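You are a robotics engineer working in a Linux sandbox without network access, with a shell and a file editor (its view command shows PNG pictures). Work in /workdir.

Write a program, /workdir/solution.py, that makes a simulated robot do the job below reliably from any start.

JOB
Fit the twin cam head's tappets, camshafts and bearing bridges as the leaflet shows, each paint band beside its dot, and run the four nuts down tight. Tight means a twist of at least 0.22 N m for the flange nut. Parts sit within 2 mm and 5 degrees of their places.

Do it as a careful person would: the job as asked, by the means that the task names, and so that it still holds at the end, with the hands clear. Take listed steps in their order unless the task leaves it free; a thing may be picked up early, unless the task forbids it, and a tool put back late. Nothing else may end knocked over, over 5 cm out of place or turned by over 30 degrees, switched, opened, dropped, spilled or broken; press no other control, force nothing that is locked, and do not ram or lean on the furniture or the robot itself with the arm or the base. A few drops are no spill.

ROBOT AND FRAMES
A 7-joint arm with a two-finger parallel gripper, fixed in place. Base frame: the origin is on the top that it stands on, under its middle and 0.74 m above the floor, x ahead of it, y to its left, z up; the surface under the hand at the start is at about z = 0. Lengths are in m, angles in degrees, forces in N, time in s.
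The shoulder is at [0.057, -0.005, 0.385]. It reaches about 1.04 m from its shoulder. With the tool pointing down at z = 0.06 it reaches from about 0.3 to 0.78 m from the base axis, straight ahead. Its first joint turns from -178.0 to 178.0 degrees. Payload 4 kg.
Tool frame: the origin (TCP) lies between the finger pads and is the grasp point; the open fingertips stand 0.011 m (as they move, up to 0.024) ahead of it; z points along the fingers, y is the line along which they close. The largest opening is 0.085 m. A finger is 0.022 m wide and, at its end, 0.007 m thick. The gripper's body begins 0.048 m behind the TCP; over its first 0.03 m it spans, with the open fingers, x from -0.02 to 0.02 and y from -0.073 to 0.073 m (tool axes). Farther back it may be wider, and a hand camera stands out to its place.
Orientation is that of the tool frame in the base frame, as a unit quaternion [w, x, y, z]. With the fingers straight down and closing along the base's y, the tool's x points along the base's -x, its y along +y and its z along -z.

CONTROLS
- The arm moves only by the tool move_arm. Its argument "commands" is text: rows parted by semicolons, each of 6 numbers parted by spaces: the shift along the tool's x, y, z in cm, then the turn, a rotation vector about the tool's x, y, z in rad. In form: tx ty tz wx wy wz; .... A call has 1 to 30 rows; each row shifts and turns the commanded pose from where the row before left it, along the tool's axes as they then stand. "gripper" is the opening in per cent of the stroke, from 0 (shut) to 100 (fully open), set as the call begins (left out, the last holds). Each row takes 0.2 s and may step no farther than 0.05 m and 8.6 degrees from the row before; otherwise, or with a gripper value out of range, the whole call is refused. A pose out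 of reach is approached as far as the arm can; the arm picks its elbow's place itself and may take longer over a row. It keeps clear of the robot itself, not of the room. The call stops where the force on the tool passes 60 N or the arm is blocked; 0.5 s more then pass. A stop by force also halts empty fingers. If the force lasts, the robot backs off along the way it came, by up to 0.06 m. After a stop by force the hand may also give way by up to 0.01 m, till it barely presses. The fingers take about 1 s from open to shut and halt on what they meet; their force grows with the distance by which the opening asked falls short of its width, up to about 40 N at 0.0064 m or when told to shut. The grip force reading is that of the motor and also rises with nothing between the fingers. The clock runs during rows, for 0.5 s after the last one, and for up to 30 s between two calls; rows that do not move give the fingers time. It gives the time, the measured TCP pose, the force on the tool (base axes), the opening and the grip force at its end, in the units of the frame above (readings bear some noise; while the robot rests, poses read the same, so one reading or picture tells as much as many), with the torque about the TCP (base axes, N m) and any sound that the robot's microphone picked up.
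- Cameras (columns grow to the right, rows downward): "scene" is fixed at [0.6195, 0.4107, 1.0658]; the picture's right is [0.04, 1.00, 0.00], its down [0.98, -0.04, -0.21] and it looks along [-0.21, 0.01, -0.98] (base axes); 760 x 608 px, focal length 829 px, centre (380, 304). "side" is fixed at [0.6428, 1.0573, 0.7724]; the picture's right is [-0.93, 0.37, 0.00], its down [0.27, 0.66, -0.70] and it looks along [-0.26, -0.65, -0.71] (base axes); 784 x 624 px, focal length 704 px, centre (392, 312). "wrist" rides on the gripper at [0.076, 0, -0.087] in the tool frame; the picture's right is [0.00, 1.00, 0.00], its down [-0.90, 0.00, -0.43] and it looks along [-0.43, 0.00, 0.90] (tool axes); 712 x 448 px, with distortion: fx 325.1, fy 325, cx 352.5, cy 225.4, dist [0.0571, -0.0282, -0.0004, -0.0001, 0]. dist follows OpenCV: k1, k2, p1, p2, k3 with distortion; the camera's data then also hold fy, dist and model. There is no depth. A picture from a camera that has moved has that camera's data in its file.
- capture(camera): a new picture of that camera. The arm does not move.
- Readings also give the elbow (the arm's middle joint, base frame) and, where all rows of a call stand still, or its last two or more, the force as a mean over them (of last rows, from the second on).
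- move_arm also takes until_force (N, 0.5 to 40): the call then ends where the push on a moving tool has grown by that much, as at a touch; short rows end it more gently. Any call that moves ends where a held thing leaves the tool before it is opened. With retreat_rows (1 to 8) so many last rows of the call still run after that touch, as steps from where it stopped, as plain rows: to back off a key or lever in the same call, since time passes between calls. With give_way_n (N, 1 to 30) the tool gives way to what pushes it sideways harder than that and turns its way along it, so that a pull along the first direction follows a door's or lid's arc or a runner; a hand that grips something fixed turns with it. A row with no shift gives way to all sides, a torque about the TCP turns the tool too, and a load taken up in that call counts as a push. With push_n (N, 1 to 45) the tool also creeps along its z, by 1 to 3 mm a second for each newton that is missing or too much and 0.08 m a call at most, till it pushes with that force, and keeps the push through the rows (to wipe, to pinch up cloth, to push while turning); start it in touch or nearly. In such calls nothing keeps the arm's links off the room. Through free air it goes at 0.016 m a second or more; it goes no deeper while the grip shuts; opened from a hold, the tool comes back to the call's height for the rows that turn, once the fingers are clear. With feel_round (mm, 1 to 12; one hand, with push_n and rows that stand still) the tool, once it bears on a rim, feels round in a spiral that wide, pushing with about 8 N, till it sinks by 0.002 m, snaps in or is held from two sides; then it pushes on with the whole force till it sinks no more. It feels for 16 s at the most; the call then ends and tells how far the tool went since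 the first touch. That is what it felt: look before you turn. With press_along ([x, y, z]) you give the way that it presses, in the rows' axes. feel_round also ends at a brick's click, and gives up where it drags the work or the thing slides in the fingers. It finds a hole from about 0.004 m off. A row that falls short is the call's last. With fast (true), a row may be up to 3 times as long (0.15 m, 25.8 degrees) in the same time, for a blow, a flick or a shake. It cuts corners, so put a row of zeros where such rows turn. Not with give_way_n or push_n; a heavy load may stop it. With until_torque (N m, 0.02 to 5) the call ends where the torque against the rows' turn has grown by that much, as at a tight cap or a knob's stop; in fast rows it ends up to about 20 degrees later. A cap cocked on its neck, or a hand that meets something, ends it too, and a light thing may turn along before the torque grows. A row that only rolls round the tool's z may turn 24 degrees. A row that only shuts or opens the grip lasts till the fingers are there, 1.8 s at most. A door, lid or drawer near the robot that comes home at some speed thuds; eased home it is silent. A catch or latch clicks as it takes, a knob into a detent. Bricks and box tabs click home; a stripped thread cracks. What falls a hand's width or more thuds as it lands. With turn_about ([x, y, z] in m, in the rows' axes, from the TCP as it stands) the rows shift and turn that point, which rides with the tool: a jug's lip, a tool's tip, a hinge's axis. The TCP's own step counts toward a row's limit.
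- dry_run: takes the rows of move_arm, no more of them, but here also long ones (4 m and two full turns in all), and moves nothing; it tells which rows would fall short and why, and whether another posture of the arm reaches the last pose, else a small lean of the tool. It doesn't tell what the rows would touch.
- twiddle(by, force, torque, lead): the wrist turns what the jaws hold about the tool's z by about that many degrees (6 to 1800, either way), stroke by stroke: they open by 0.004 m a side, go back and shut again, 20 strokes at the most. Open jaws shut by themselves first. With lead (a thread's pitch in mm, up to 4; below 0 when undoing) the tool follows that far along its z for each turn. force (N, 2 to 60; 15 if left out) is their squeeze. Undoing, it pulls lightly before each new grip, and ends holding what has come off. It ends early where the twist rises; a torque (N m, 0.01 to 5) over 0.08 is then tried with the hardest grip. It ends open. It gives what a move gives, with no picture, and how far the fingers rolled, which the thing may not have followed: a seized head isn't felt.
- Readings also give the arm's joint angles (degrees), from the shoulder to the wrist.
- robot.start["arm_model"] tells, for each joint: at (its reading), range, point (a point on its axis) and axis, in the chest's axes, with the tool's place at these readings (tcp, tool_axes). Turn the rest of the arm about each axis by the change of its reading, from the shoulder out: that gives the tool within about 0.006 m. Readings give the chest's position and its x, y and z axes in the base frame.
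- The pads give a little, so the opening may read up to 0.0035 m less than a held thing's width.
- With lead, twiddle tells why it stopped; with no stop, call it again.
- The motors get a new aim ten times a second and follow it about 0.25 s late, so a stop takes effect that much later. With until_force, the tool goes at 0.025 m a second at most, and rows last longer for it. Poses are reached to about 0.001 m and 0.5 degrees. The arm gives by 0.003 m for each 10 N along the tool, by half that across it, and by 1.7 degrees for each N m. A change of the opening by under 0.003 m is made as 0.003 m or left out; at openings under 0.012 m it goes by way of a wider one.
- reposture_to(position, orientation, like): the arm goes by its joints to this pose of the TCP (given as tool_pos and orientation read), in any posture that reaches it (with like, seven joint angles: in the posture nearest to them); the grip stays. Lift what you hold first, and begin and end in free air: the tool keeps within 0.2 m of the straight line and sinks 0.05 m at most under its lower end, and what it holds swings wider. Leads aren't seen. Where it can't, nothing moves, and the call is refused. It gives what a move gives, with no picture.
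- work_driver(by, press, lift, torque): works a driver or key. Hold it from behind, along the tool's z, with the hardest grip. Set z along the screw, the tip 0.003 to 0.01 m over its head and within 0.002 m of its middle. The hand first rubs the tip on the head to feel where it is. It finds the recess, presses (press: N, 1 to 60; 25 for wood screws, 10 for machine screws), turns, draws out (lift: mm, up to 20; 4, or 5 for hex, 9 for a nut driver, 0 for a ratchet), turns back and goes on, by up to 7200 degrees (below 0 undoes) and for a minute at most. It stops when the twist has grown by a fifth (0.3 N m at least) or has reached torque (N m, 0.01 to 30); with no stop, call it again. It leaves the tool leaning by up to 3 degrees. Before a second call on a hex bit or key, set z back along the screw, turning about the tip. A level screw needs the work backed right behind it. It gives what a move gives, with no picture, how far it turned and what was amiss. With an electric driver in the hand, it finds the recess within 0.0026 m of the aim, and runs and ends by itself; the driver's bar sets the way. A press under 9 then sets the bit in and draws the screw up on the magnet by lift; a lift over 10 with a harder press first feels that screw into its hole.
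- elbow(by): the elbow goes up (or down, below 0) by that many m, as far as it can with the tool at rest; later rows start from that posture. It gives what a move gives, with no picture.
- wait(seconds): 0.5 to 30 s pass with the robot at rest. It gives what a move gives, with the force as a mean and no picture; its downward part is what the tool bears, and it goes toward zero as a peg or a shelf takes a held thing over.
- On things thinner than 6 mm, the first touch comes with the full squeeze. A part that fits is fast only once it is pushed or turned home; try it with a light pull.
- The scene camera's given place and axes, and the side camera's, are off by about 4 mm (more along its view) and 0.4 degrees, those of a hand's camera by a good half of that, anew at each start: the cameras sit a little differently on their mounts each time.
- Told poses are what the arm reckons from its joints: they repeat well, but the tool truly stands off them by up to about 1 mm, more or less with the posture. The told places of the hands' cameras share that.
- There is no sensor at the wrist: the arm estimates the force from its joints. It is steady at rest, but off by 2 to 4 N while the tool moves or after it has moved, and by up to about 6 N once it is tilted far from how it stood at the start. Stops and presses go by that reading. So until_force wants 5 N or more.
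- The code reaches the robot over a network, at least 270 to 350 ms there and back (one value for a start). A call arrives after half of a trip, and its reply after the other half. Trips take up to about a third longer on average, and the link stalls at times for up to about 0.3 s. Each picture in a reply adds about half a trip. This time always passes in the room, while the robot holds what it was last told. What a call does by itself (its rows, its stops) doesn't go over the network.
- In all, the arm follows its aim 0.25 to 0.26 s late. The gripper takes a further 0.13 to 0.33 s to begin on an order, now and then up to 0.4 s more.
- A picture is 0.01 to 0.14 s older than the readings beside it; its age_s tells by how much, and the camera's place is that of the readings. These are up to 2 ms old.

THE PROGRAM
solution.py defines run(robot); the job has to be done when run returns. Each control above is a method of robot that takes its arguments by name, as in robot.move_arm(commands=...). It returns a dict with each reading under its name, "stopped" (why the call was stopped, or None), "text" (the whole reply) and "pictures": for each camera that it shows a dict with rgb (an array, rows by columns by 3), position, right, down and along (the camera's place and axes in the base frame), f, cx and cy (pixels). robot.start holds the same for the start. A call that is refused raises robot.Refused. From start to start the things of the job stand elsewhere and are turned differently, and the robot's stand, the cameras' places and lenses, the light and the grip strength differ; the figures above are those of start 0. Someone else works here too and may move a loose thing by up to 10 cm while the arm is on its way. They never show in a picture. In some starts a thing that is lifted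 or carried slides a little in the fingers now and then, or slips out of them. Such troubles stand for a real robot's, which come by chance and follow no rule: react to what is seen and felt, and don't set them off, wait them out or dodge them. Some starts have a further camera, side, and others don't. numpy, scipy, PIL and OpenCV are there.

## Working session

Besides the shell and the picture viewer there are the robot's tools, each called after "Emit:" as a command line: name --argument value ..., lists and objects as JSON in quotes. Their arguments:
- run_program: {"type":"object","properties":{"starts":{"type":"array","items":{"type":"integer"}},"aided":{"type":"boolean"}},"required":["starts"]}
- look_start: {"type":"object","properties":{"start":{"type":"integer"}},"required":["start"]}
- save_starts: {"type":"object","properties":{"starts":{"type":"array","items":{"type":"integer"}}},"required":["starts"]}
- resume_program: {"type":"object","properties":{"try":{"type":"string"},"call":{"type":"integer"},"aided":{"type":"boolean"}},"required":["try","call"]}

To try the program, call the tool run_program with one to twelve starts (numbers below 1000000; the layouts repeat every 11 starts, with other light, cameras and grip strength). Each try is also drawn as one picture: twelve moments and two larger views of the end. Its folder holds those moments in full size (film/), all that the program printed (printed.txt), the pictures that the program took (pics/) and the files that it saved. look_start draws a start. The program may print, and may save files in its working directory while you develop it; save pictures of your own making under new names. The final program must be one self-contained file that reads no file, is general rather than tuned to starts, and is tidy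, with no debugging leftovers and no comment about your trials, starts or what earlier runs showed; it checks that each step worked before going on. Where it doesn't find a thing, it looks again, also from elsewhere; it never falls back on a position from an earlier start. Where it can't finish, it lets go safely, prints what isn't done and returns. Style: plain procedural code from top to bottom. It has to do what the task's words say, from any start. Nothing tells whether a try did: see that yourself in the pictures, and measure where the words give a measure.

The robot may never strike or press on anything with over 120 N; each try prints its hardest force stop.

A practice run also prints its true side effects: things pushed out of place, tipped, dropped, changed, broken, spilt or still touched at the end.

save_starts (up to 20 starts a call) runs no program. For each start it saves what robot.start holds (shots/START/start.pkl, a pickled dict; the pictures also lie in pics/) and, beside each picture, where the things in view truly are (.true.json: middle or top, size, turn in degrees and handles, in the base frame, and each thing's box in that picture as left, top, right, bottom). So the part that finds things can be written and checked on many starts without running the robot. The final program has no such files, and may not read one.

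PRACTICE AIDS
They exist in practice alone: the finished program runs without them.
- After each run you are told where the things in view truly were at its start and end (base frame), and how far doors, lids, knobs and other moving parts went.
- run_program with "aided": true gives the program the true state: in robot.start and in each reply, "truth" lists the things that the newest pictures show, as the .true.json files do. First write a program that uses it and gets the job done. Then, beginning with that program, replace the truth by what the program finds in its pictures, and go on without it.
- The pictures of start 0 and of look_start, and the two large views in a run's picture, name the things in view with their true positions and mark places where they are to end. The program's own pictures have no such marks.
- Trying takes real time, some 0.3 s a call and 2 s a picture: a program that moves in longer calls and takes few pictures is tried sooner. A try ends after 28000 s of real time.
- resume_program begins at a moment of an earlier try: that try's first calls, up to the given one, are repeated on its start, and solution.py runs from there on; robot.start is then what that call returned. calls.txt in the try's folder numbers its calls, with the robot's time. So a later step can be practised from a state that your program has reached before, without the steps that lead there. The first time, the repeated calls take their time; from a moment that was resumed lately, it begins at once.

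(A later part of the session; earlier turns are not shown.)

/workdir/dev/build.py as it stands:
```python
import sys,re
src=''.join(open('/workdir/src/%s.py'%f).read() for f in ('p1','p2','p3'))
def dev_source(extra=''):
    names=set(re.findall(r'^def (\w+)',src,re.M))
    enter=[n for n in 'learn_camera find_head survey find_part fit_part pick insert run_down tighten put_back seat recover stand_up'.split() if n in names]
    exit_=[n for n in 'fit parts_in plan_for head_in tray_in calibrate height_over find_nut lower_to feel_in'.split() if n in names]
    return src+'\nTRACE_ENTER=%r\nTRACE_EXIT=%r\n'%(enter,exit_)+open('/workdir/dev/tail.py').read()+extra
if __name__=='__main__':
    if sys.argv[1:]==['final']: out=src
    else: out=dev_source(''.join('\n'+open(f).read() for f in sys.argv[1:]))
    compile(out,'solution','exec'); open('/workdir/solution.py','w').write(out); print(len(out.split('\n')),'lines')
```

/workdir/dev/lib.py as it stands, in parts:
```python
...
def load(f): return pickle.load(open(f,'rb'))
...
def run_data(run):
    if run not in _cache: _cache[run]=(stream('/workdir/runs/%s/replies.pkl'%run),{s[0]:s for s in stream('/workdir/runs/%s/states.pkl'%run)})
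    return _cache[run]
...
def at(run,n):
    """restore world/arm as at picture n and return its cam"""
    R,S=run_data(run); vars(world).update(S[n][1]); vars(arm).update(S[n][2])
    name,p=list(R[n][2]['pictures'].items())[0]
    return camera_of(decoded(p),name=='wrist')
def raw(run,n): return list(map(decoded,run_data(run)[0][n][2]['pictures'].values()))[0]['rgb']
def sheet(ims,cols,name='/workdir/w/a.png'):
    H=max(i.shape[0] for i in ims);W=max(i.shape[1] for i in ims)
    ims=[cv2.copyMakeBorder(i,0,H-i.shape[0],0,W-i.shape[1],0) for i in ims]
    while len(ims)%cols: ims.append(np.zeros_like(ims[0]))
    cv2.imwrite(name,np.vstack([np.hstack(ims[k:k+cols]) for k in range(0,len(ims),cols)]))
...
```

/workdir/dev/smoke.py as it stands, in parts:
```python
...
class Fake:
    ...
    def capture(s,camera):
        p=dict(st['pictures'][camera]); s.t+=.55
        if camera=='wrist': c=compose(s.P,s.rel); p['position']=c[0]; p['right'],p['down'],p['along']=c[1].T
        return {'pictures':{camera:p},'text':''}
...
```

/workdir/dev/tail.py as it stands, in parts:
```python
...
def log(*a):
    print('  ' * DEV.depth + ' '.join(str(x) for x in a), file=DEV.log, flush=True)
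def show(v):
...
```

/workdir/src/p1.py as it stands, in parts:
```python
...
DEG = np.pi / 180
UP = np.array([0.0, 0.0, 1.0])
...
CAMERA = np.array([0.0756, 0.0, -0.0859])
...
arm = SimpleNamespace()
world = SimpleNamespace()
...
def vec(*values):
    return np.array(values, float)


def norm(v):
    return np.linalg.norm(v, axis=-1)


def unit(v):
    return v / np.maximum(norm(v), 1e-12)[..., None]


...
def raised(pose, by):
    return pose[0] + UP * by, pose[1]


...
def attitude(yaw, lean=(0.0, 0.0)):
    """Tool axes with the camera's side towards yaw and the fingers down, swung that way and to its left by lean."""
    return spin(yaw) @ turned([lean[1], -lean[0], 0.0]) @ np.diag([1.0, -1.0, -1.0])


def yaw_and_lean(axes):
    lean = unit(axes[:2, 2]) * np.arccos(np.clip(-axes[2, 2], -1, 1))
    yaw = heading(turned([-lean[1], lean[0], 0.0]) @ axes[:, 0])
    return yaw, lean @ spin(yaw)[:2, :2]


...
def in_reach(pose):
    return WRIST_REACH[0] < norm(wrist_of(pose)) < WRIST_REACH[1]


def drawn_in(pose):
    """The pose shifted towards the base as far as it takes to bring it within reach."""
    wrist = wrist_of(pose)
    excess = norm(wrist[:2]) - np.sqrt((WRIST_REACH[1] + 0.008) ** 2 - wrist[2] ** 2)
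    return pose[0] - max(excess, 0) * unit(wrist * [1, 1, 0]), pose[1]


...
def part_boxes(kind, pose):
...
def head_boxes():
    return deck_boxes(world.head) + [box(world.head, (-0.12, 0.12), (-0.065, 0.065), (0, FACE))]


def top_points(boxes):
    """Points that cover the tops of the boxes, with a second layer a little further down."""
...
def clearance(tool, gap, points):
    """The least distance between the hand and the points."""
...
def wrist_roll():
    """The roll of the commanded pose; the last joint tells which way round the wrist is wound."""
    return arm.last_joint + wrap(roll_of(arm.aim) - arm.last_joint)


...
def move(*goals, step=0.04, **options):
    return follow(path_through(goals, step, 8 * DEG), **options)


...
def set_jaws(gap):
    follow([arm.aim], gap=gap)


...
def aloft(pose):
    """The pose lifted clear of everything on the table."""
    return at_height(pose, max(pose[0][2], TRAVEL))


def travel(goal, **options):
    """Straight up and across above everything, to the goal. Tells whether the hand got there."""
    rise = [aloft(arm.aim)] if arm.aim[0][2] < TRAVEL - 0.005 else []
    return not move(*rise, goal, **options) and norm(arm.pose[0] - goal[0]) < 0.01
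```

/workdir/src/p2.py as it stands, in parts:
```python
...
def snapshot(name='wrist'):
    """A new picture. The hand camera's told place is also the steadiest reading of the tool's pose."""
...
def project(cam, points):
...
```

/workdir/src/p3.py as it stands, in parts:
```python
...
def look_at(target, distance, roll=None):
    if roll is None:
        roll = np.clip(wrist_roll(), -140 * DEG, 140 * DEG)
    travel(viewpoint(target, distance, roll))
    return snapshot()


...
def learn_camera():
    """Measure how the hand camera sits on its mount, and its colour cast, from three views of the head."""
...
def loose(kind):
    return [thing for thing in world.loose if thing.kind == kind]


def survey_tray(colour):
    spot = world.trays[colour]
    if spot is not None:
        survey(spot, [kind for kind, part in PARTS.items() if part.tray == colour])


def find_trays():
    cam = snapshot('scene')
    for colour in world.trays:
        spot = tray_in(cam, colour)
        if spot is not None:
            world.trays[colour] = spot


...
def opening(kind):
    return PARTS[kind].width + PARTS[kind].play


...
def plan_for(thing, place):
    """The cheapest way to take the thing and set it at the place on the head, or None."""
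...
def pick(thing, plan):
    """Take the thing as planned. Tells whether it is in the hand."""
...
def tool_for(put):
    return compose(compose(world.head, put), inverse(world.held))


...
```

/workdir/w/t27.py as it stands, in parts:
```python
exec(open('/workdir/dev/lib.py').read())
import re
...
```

View /workdir/w/a.png

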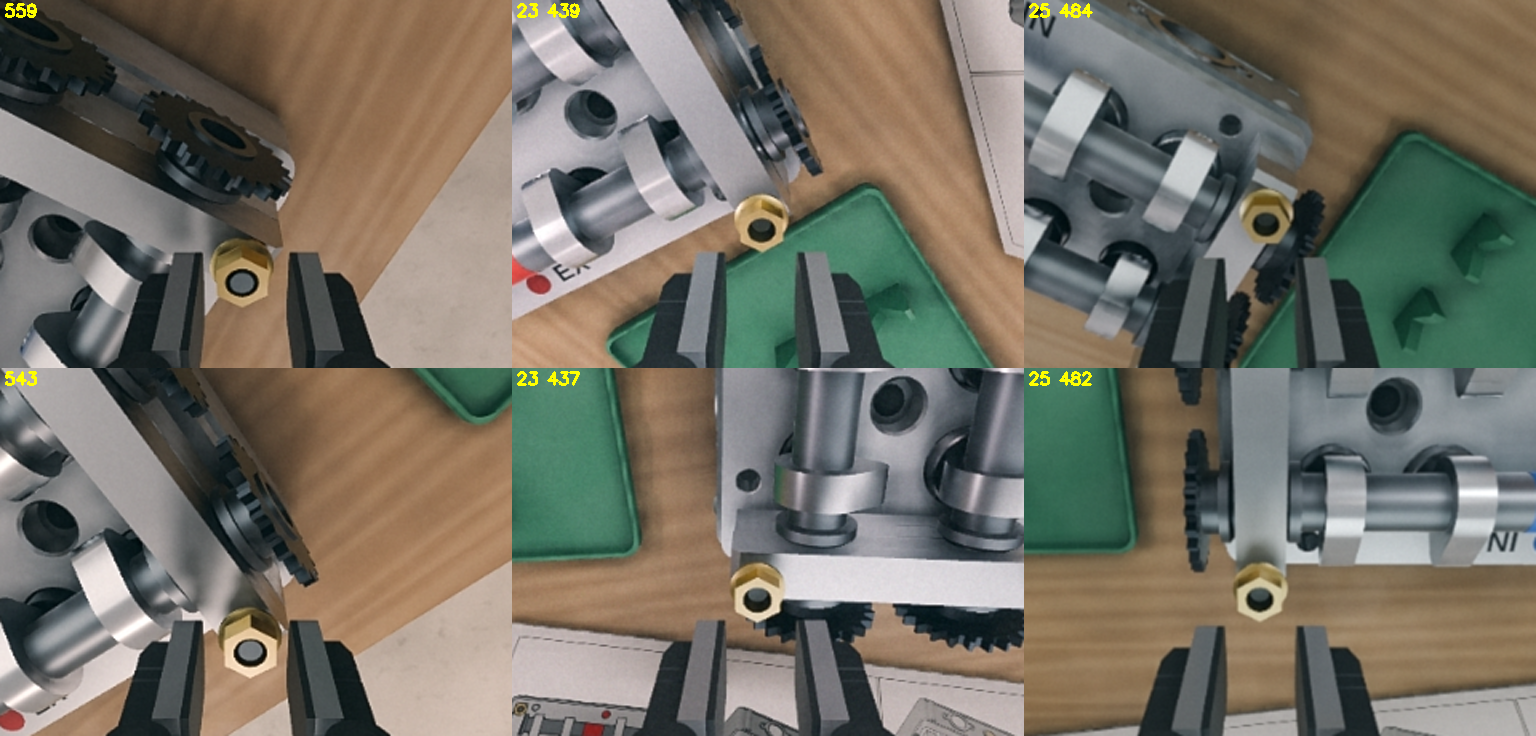

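```bash
cd /workdir && cat > w/t30.py <<'E'
exec(open('/workdir/dev/lib.py').read())
ims=[]
for run,n0,p in (('017_start27',60,vec(.305,-.029,.021)),('017_start30',42,vec(.61,.305,.019)),('017_start31',78,vec(.669,-.357,.014)),('016_start10',78,vec(.456,.338,.014)),('017_start28',236,vec(.6,.44,.01))):
    R,S=run_data(run); k=0
    for n in sorted(S):
        if n>n0 and 'wrist' in R[n][2]['pictures'] and k<4:
            cam=at(run,n); u,v=project(cam,p).astype(int)
            if 45<u<670 and 45<v<400 and np.isfinite(cam.image[v,u,0]):
                w=45 if '28' not in run else 140
                im=raw(run,n)[max(v-w,0):v+w,max(u-w,0):u+w,::-1]
                im=cv2.resize(im,(300,300),interpolation=cv2.INTER_CUBIC); cv2.putText(im,run[9:]+' '+str(n),(4,16),0,.55,(0,255,255),2); ims.append(im); k+=1
    ims+=[np.zeros((300,300,3),np.uint8)]*(4-k)
sheet([ims[4*r+c] for c in range(4) for r in range(5)],5)
E
python3 w/t30.py; grep -A12 "#236 " runs/017_start28/log.txt | cut -c1-200
```

```text
    #236 t356.4 19r <[533.5 409.  171.2] y87.9 l[-0.2 -0.4]> e[ 65.8 -12.5   1.2] F[0.5 0.3 0.4] T0.02 g0.0/21 j7 26  heard: thud ; stopped in row 11: the held thing left the tool; the commanded pose 
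  < insert  False
  > survey [567.9 402.5  19. ] ..
    #237 t358.0 4r <[568.7 412.4 253. ] y86.8 l[0.3 0. ]> e[ 0.2 -0.2  0.1] F[-2.2  0.3  0.6] T-0.17 g0.0/22 j7 33  
    #238 pic wrist settle[-1.2  1.3 -0.2] e[-0.  0. -0.]
    < parts_in  [{nut <[711.5 452.3  19. ] y48.8> n80 s0.99 m0.74 d[-0.2 -0.1  0. ] [0.  0.  0.8]} {nut <[664.2 436.   19. ] y46.4> n79 s0.96 m0.73 d[-0.   0.1  0. ] [ 0.   0.  -1.6]} {nut <[616.9 419
  < survey  None
  #239 t361.0 1r <[568.3 412.5 252.6] y86.8 l[0.2 0. ]> e[ 0.7 -1.2 -0.2] F[-2.1  0.3  0.6] T-0.17 g20.7/0 j7 33 gap=0.0210 
  < plan_for  {grip=<[ 0.   0.  18.8] y0.0 l[0. 0.]> take=<[552.3 408.6  19. ] y120.1> put=<[-102.5  -47.3  120. ] y0.0>}
  > pick {nut <[552.3 408.6  19. ] y0.1> n80 s0.95 m0.61 d[-0.2 -1.7  0. ] [0.  0.  0.1]} {grip=<[ 0.   0.  18.8] y0.0 l[0. 0.]> take=<[552.3 408.6  19. ] y120.1> put=<[-102.5  -47.3  120. ] y0.0>}
    #242 t363.9 6r <[553.2 407.2 170.2] y120.1 l[-0.1  0.1]> e[ 0.9 -1.3  0.2] F[-0.9 -0.2  0.9] T-0.01 g20.7/0 j7 59  
    #243 pic wrist settle[-2.1  0.7 -0.1] e[-0.4 -0.2  0. ]
    < fit pick {nut <[552.6 408.3  19. ] y120.1> n70 s0.84 m0.59 d[-0.4 -0.1 -0. ] [ 0.  0. -0.]}
```

View /workdir/w/a.png

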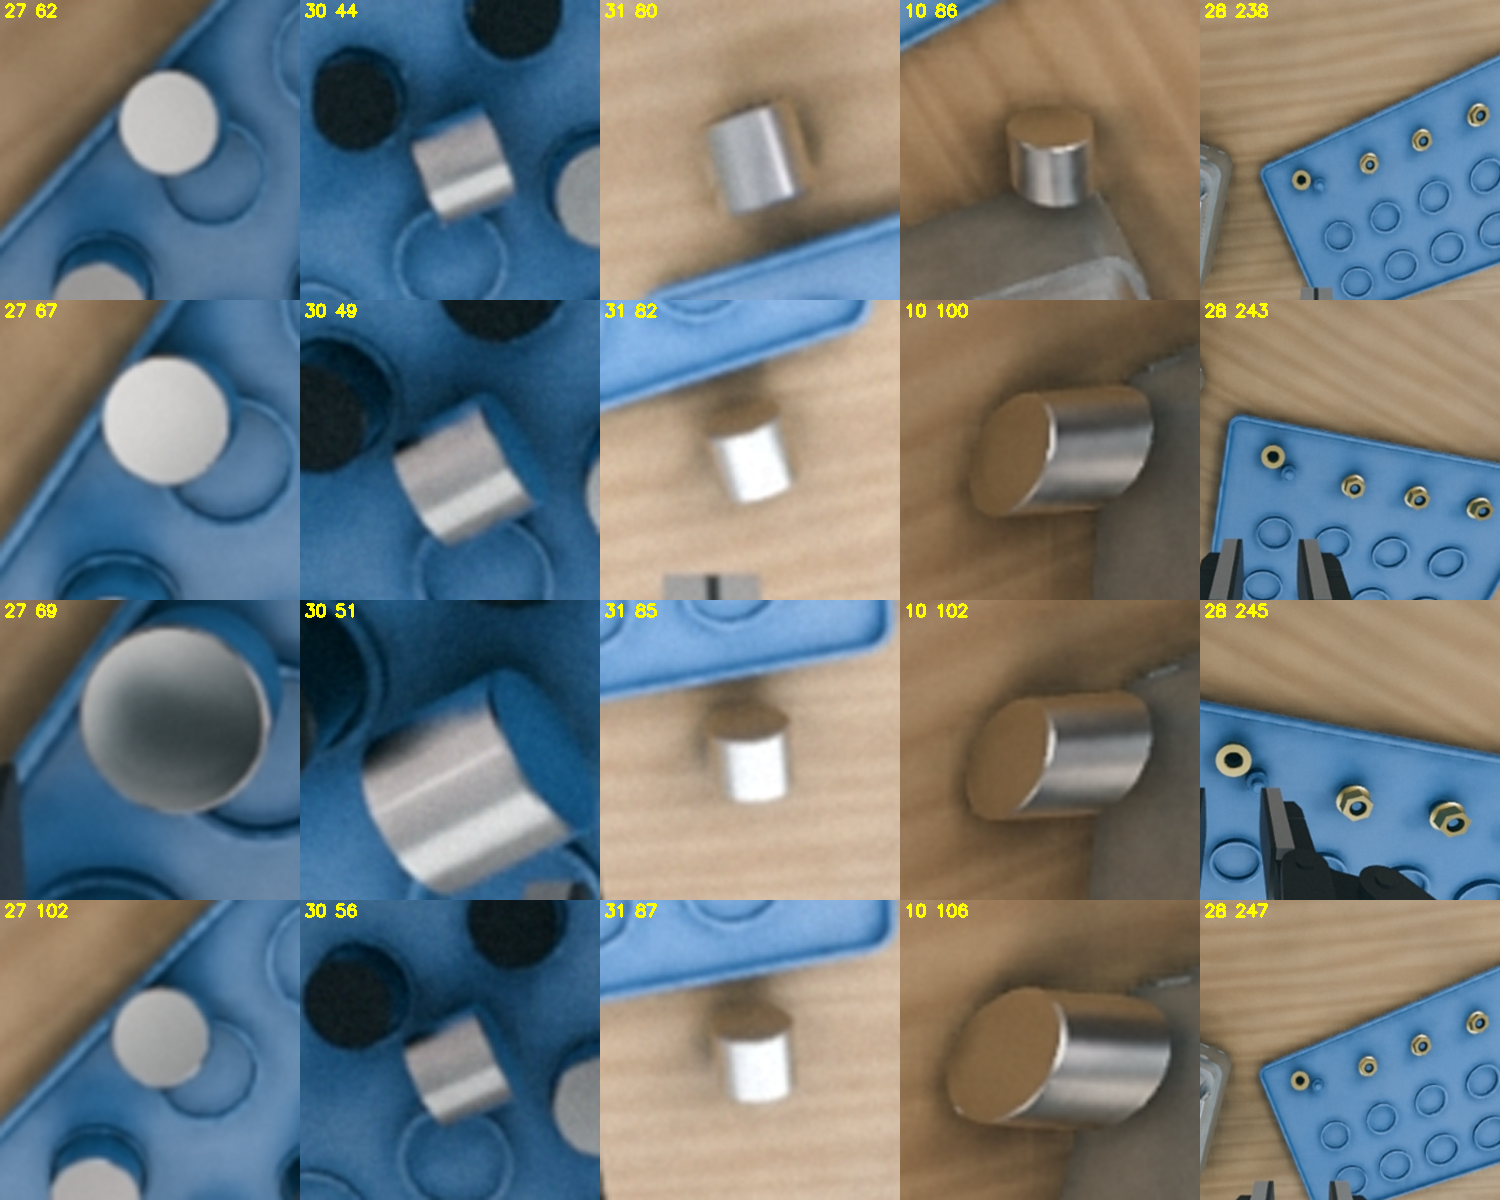

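```bash
cd /workdir && cat > w/t31.py <<'E'
import re,sys,glob
import numpy as np
for f in sorted(glob.glob('/workdir/runs/01[67]*/log.txt')):
    L=open(f).read().split('\n'); out=[]; pf=0
    for i,l in enumerate(L):
        if '< pick  False' in l: pf+=1
        if '> insert' in l:
            j=i; ms=[]; lo=[]
            while '< insert' not in L[j]:
                m=re.search(r'measure_held \{(.*?) <.*? n(\d+) s([\d.]+) m([\d.]+) d\[(.*?)\]',L[j])
                if m: ms.append((float(m.group(3)),np.array(m.group(5).split(),float)))
                m=re.search(r'< (lower_to|feel_in)  (\S+)',L[j])
                if m: lo.append(float(m.group(2))*1000)
                j+=1
            if ms: out.append('%+.1f%s/%s'%(ms[0][1][0],'?' if ms[0][0]<.6 else '',','.join('%.1f'%x for x in lo)))
    print(f.split('/')[-2][9:],'pf',pf,' '.join(out))
E
python3 w/t31.py
```

```text
1 pf 0 -0.2/0.4 -0.1/0.2 -0.3/0.0 -0.2/0.3 -0.2/-0.1 -0.4/0.4 -0.6/-0.2 +0.0/0.7 -0.9/0.3 -0.8/0.1
10 pf 2 -0.4/0.2 +0.2/0.3 +1.0/1.7
13 pf 3 +0.1/0.3 -0.3/0.3 -0.2/0.6 -0.5/0.5 -0.5/0.1 -0.3/0.4 +0.1/0.1 -0.5/-0.0 +0.7/0.4 +0.6/0.0 +0.1/0.7 -0.1/0.7 -0.8/-0.2 -0.4/-0.3 -1.2/1.9,-0.4
18 pf 1 -0.3/0.0 -0.3/0.3 -0.2/0.6 +0.1/0.7 -0.2/0.1 -0.3/0.4 -1.0?/0.3 +0.0/0.4 +1.1/-0.3 +1.0/-0.1 +0.0/0.7 +0.1/24.7,2.1 +0.1/-0.2 +0.0/-0.4 -1.1/2.9,2.8,-1.5 -1.1/-0.0
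3 pf 0 +0.2/0.2 -0.1/0.4 +0.4/0.7 -0.5/0.2 -0.9/0.4 -0.2/0.4 +0.0/0.2 -0.7/0.2 +0.9/0.6 +0.9/0.1 +0.2/0.9 +0.0/0.7 -0.7/-0.8 -0.9/-0.4 -0.5/0.8 -0.7/-0.6
4 pf 4 +0.3/0.4 -0.4/0.3 +0.0/14.1,0.3 -0.3/0.1 +0.4/0.1 -0.1/0.1 +1.1/16.4,1.7 -0.6/-0.0 +0.3/0.5 +0.6/0.3 -0.2/0.4 +0.1/0.7 -0.3/2.6,2.6,-1.9 -0.9/-0.6
5 pf 0 +0.1/0.4 +0.3/0.1 -0.0/0.4 -0.2/0.9 -0.5/0.4 -0.2/0.2 -0.2/0.2 -0.3/0.1 +1.1/-0.1 +1.2/0.4 -0.4/1.1 -0.5/0.4 -0.4/-0.6 -0.3/-0.4 -0.8/0.4 -1.1/1.9,-0.1
8 pf 0 -0.2/0.2 +0.1/0.1 -0.2/0.2 -0.3/0.3 -0.1/0.3 -0.1/0.4 -0.2/0.3 +0.1/0.1
20 pf 0 -0.1/0.2 -0.1/0.4 -0.5/0.1 -0.2/0.4 -0.9/-0.2 -0.2/-0.1 +0.3/0.3 -1.2/13.1,0.9 -0.8/0.2 -0.9/0.3 +0.1/0.6 -0.2/0.9 -0.7/-0.5 -0.1/1.7 -0.5/-0.4 +0.1/-0.6
21 pf 0 -0.0/0.3 -0.2/0.4 -0.2/0.2 -0.3/0.2 -0.5/0.7 -0.7/13.8,14.0,-0.4 -0.5/0.4 -1.6/0.1 +1.3/0.6 +1.1/0.2 -0.8/0.2 -0.4/0.5 -1.1/-0.1 -0.7/-0.2 -1.5/3.2,3.2,-1.2
22 pf 1 -0.6/14.2,0.5 -0.1/0.5 -0.6/0.3 -0.4/0.6 -0.8/0.2 -0.4/-0.1 -0.6/0.3 -0.2/0.5 -0.8/0.0 -0.6/-0.1 -0.2/0.4 -0.3/0.4 -0.5/2.9,2.8,-1.5 -1.2/-0.9 +1.1?/-0.2 -1.7/-0.2
23 pf 0 -0.2/0.5 -0.1/0.3 -0.2/0.2 -0.6/0.6 -0.4/0.1 -0.2/0.2 -0.1/0.3 -0.5/0.3 -0.4/0.2 -0.5/0.3 -0.2/0.5 -0.7/0.5 -0.8/-0.5 -1.1/-0.5 -0.6/2.0,1.8,-1.2
24 pf 0 +0.2/0.2 -0.9?/-0.1 -0.5/0.1 -0.7/0.5 +0.3/0.1 +0.1/0.4 -0.2/0.2 -0.2/0.4 +1.1/2.1 +0.7/0.4 +0.0/0.6 +0.0/0.6 -0.8/-0.5 -0.2/-0.8 -0.9/1.7 -0.4/-0.4
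25 pf 0 -0.3/0.4 -0.3/0.9 -0.4/0.1 -0.0/-0.1 +0.0/0.3 +0.0/0.2 -0.0/0.5 +0.2/0.1 -0.4/0.8 -1.1/-0.3 +0.0/0.8 -0.3/0.7 -0.8/-0.7 -0.9/1.4 -0.7/-0.5 -0.9/-0.5
26 pf 0 -0.1/0.4 -0.1/14.6,0.6 -0.1/0.5 +0.0/0.6 +0.2/0.2 -0.5/0.5 -0.5/14.2,0.3 -0.3/0.4 +0.4/0.6 +0.6/0.2 -0.3/0.7 -0.1/0.9 -1.1/-0.4 -1.3/-0.5 -0.3/-0.2 +0.1/2.2,0.2
27 pf 0 -0.2/0.3 +0.1/0.6 -0.4?/11.3,11.1,7.6,11.1,10.7,6.9,11.1,9.8,6.5 -0.8?/13.1,12.2,7.9,12.2,10.7,7.7,11.0,10.1,7.0
28 pf 2 -2.3/0.6 -0.8/0.4 -1.4/0.4 -2.8/0.8 -1.2/0.8 -1.0/-0.2 -0.8/0.4 -1.0/0.6 +2.3/0.0 +0.8/0.7 -0.7/0.8 -0.8/1.9
29 pf 1 -0.3/0.2 -0.0/0.6 -0.4/0.4 -0.2/0.1 -0.2/0.4 -0.5?/0.2 +0.9?/2.5 +0.0/0.1 +0.9/0.3 +0.6/0.3 -0.3/0.5 -0.3/0.4 -1.0/0.5 +0.3/0.5 -0.6/1.5 -0.8/1.8
30 pf 1 -0.4/0.3 -0.7/14.7,-0.1 -1.4/0.6
31 pf 0 -0.2/0.7 -0.5/0.2 -0.5/0.5
```

```bash
cd /workdir && cat > dev/x_drop.py <<'E'
def do_job(todo):
    rng = np.random.default_rng(int(arm.robot.start['pictures']['scene']['rgb'].sum()) % 100000)
    learn_camera(); find_trays()
    for colour in ('green', 'blue'): survey_tray(colour)
    dropped = []
    order = ['inlet tappet', 'nut', 'exhaust tappet', 'nut', 'bridge', ['inlet camshaft', 'exhaust camshaft'][rng.integers(2)]]
    for kind in order:
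        if not loose(kind): continue
        place = [p for k, p in todo if k == kind][0]
        set_jaws(opening(kind))
        thing = min(loose(kind), key=lambda thing: norm(thing.pose[0] - world.head[0]))
        plan = plan_for(thing, place)
        world.loose = [other for other in world.loose if other is not thing]
        if not (plan and pick(thing, plan)): continue
        a, b = aloft(arm.aim), aloft(tool_for(plan.put))
        s = rng.uniform(0.15, 0.9)
        yaw, lean = yaw_and_lean(a[1])
        lean = lean + vec(rng.uniform(-35, 35), rng.uniform(-35, 35)) * DEG * (0.4 if 'cam' in kind else 1)
        p = a[0] + s * (b[0] - a[0])
        travel(drawn_in((p + 0.01 * UP, attitude(yaw, lean))))
        set_jaws(0.05); world.held = None
        move((arm.aim[0], attitude(yaw)))
        look_at(vec(*p[:2], 0.02), 0.33)
        truth = arm.robot.capture(camera='wrist')['truth']; truth = truth['things'] if isinstance(truth, dict) else truth
        name = {'nut': 'flange nut', 'bridge': 'bearing bridge'}.get(kind, kind)
        known = [t.pose[0] for t in loose(kind)] + [d[1] for d in dropped if d[0] == kind]
        new = [t for t in truth if t['name'] == name and all(norm(vec(*t['centre'][:2]) - k[:2]) > 0.012 for k in known)]
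        log('DROP', kind, 'from', show(p), 'truth', new)
        if not new: continue
        c = vec(*new[0]['centre']); dropped.append((kind, c))
        cams = []
        first = 1 if wrist_roll() > 0 else -1
        for roll in (110, 0, -110):
            cams.append(look_at(c, 0.2, first * roll * DEG).n)
        low = raised(arm.aim, 0)
        axes = arm.aim[1]; low = (c - axes @ (CAMERA + 0.15 * unit(vec(-0.35, 0, 0.94))), axes)
        pts = top_points(head_boxes() + world.driver + [b for t in world.loose for b in part_boxes(t.kind, t.pose)])
        if min(clearance(raised(low, u), 0.05, pts) for u in (0, .03, .06)) > 0.012 and in_reach(low):
            move(aloft(low), low); cams.append(snapshot().n); move(aloft(low))
        log('VIEWS', kind, list(c), cams)
    todo.clear()
E
python3 dev/build.py dev/x_drop.py; python3 -c "
import json,glob
print(json.load(open(glob.glob('/workdir/shots/0/pics/*wrist.true.json')[0]))['things'][:2])"
```

```text
1323 lines
[{'name': 'twin cam head', 'centre': [0.41, 0.368, 0.058], 'size': [0.24, 0.13, 0.115], 'yaw': 11.0, 'tilt': 0, 'foot_top_z': [0.0, 0.115], 'box': [510, -6, 678, 219]}, {'name': 'inlet tappet', 'centre': [0.333, 0.043, 0.017], 'size': [0.028, 0.028, 0.024], 'yaw': 96.0, 'tilt': 0, 'foot_top_z': [0.005, 0.029], 'box': [291, 14, 318, 46]}]
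```

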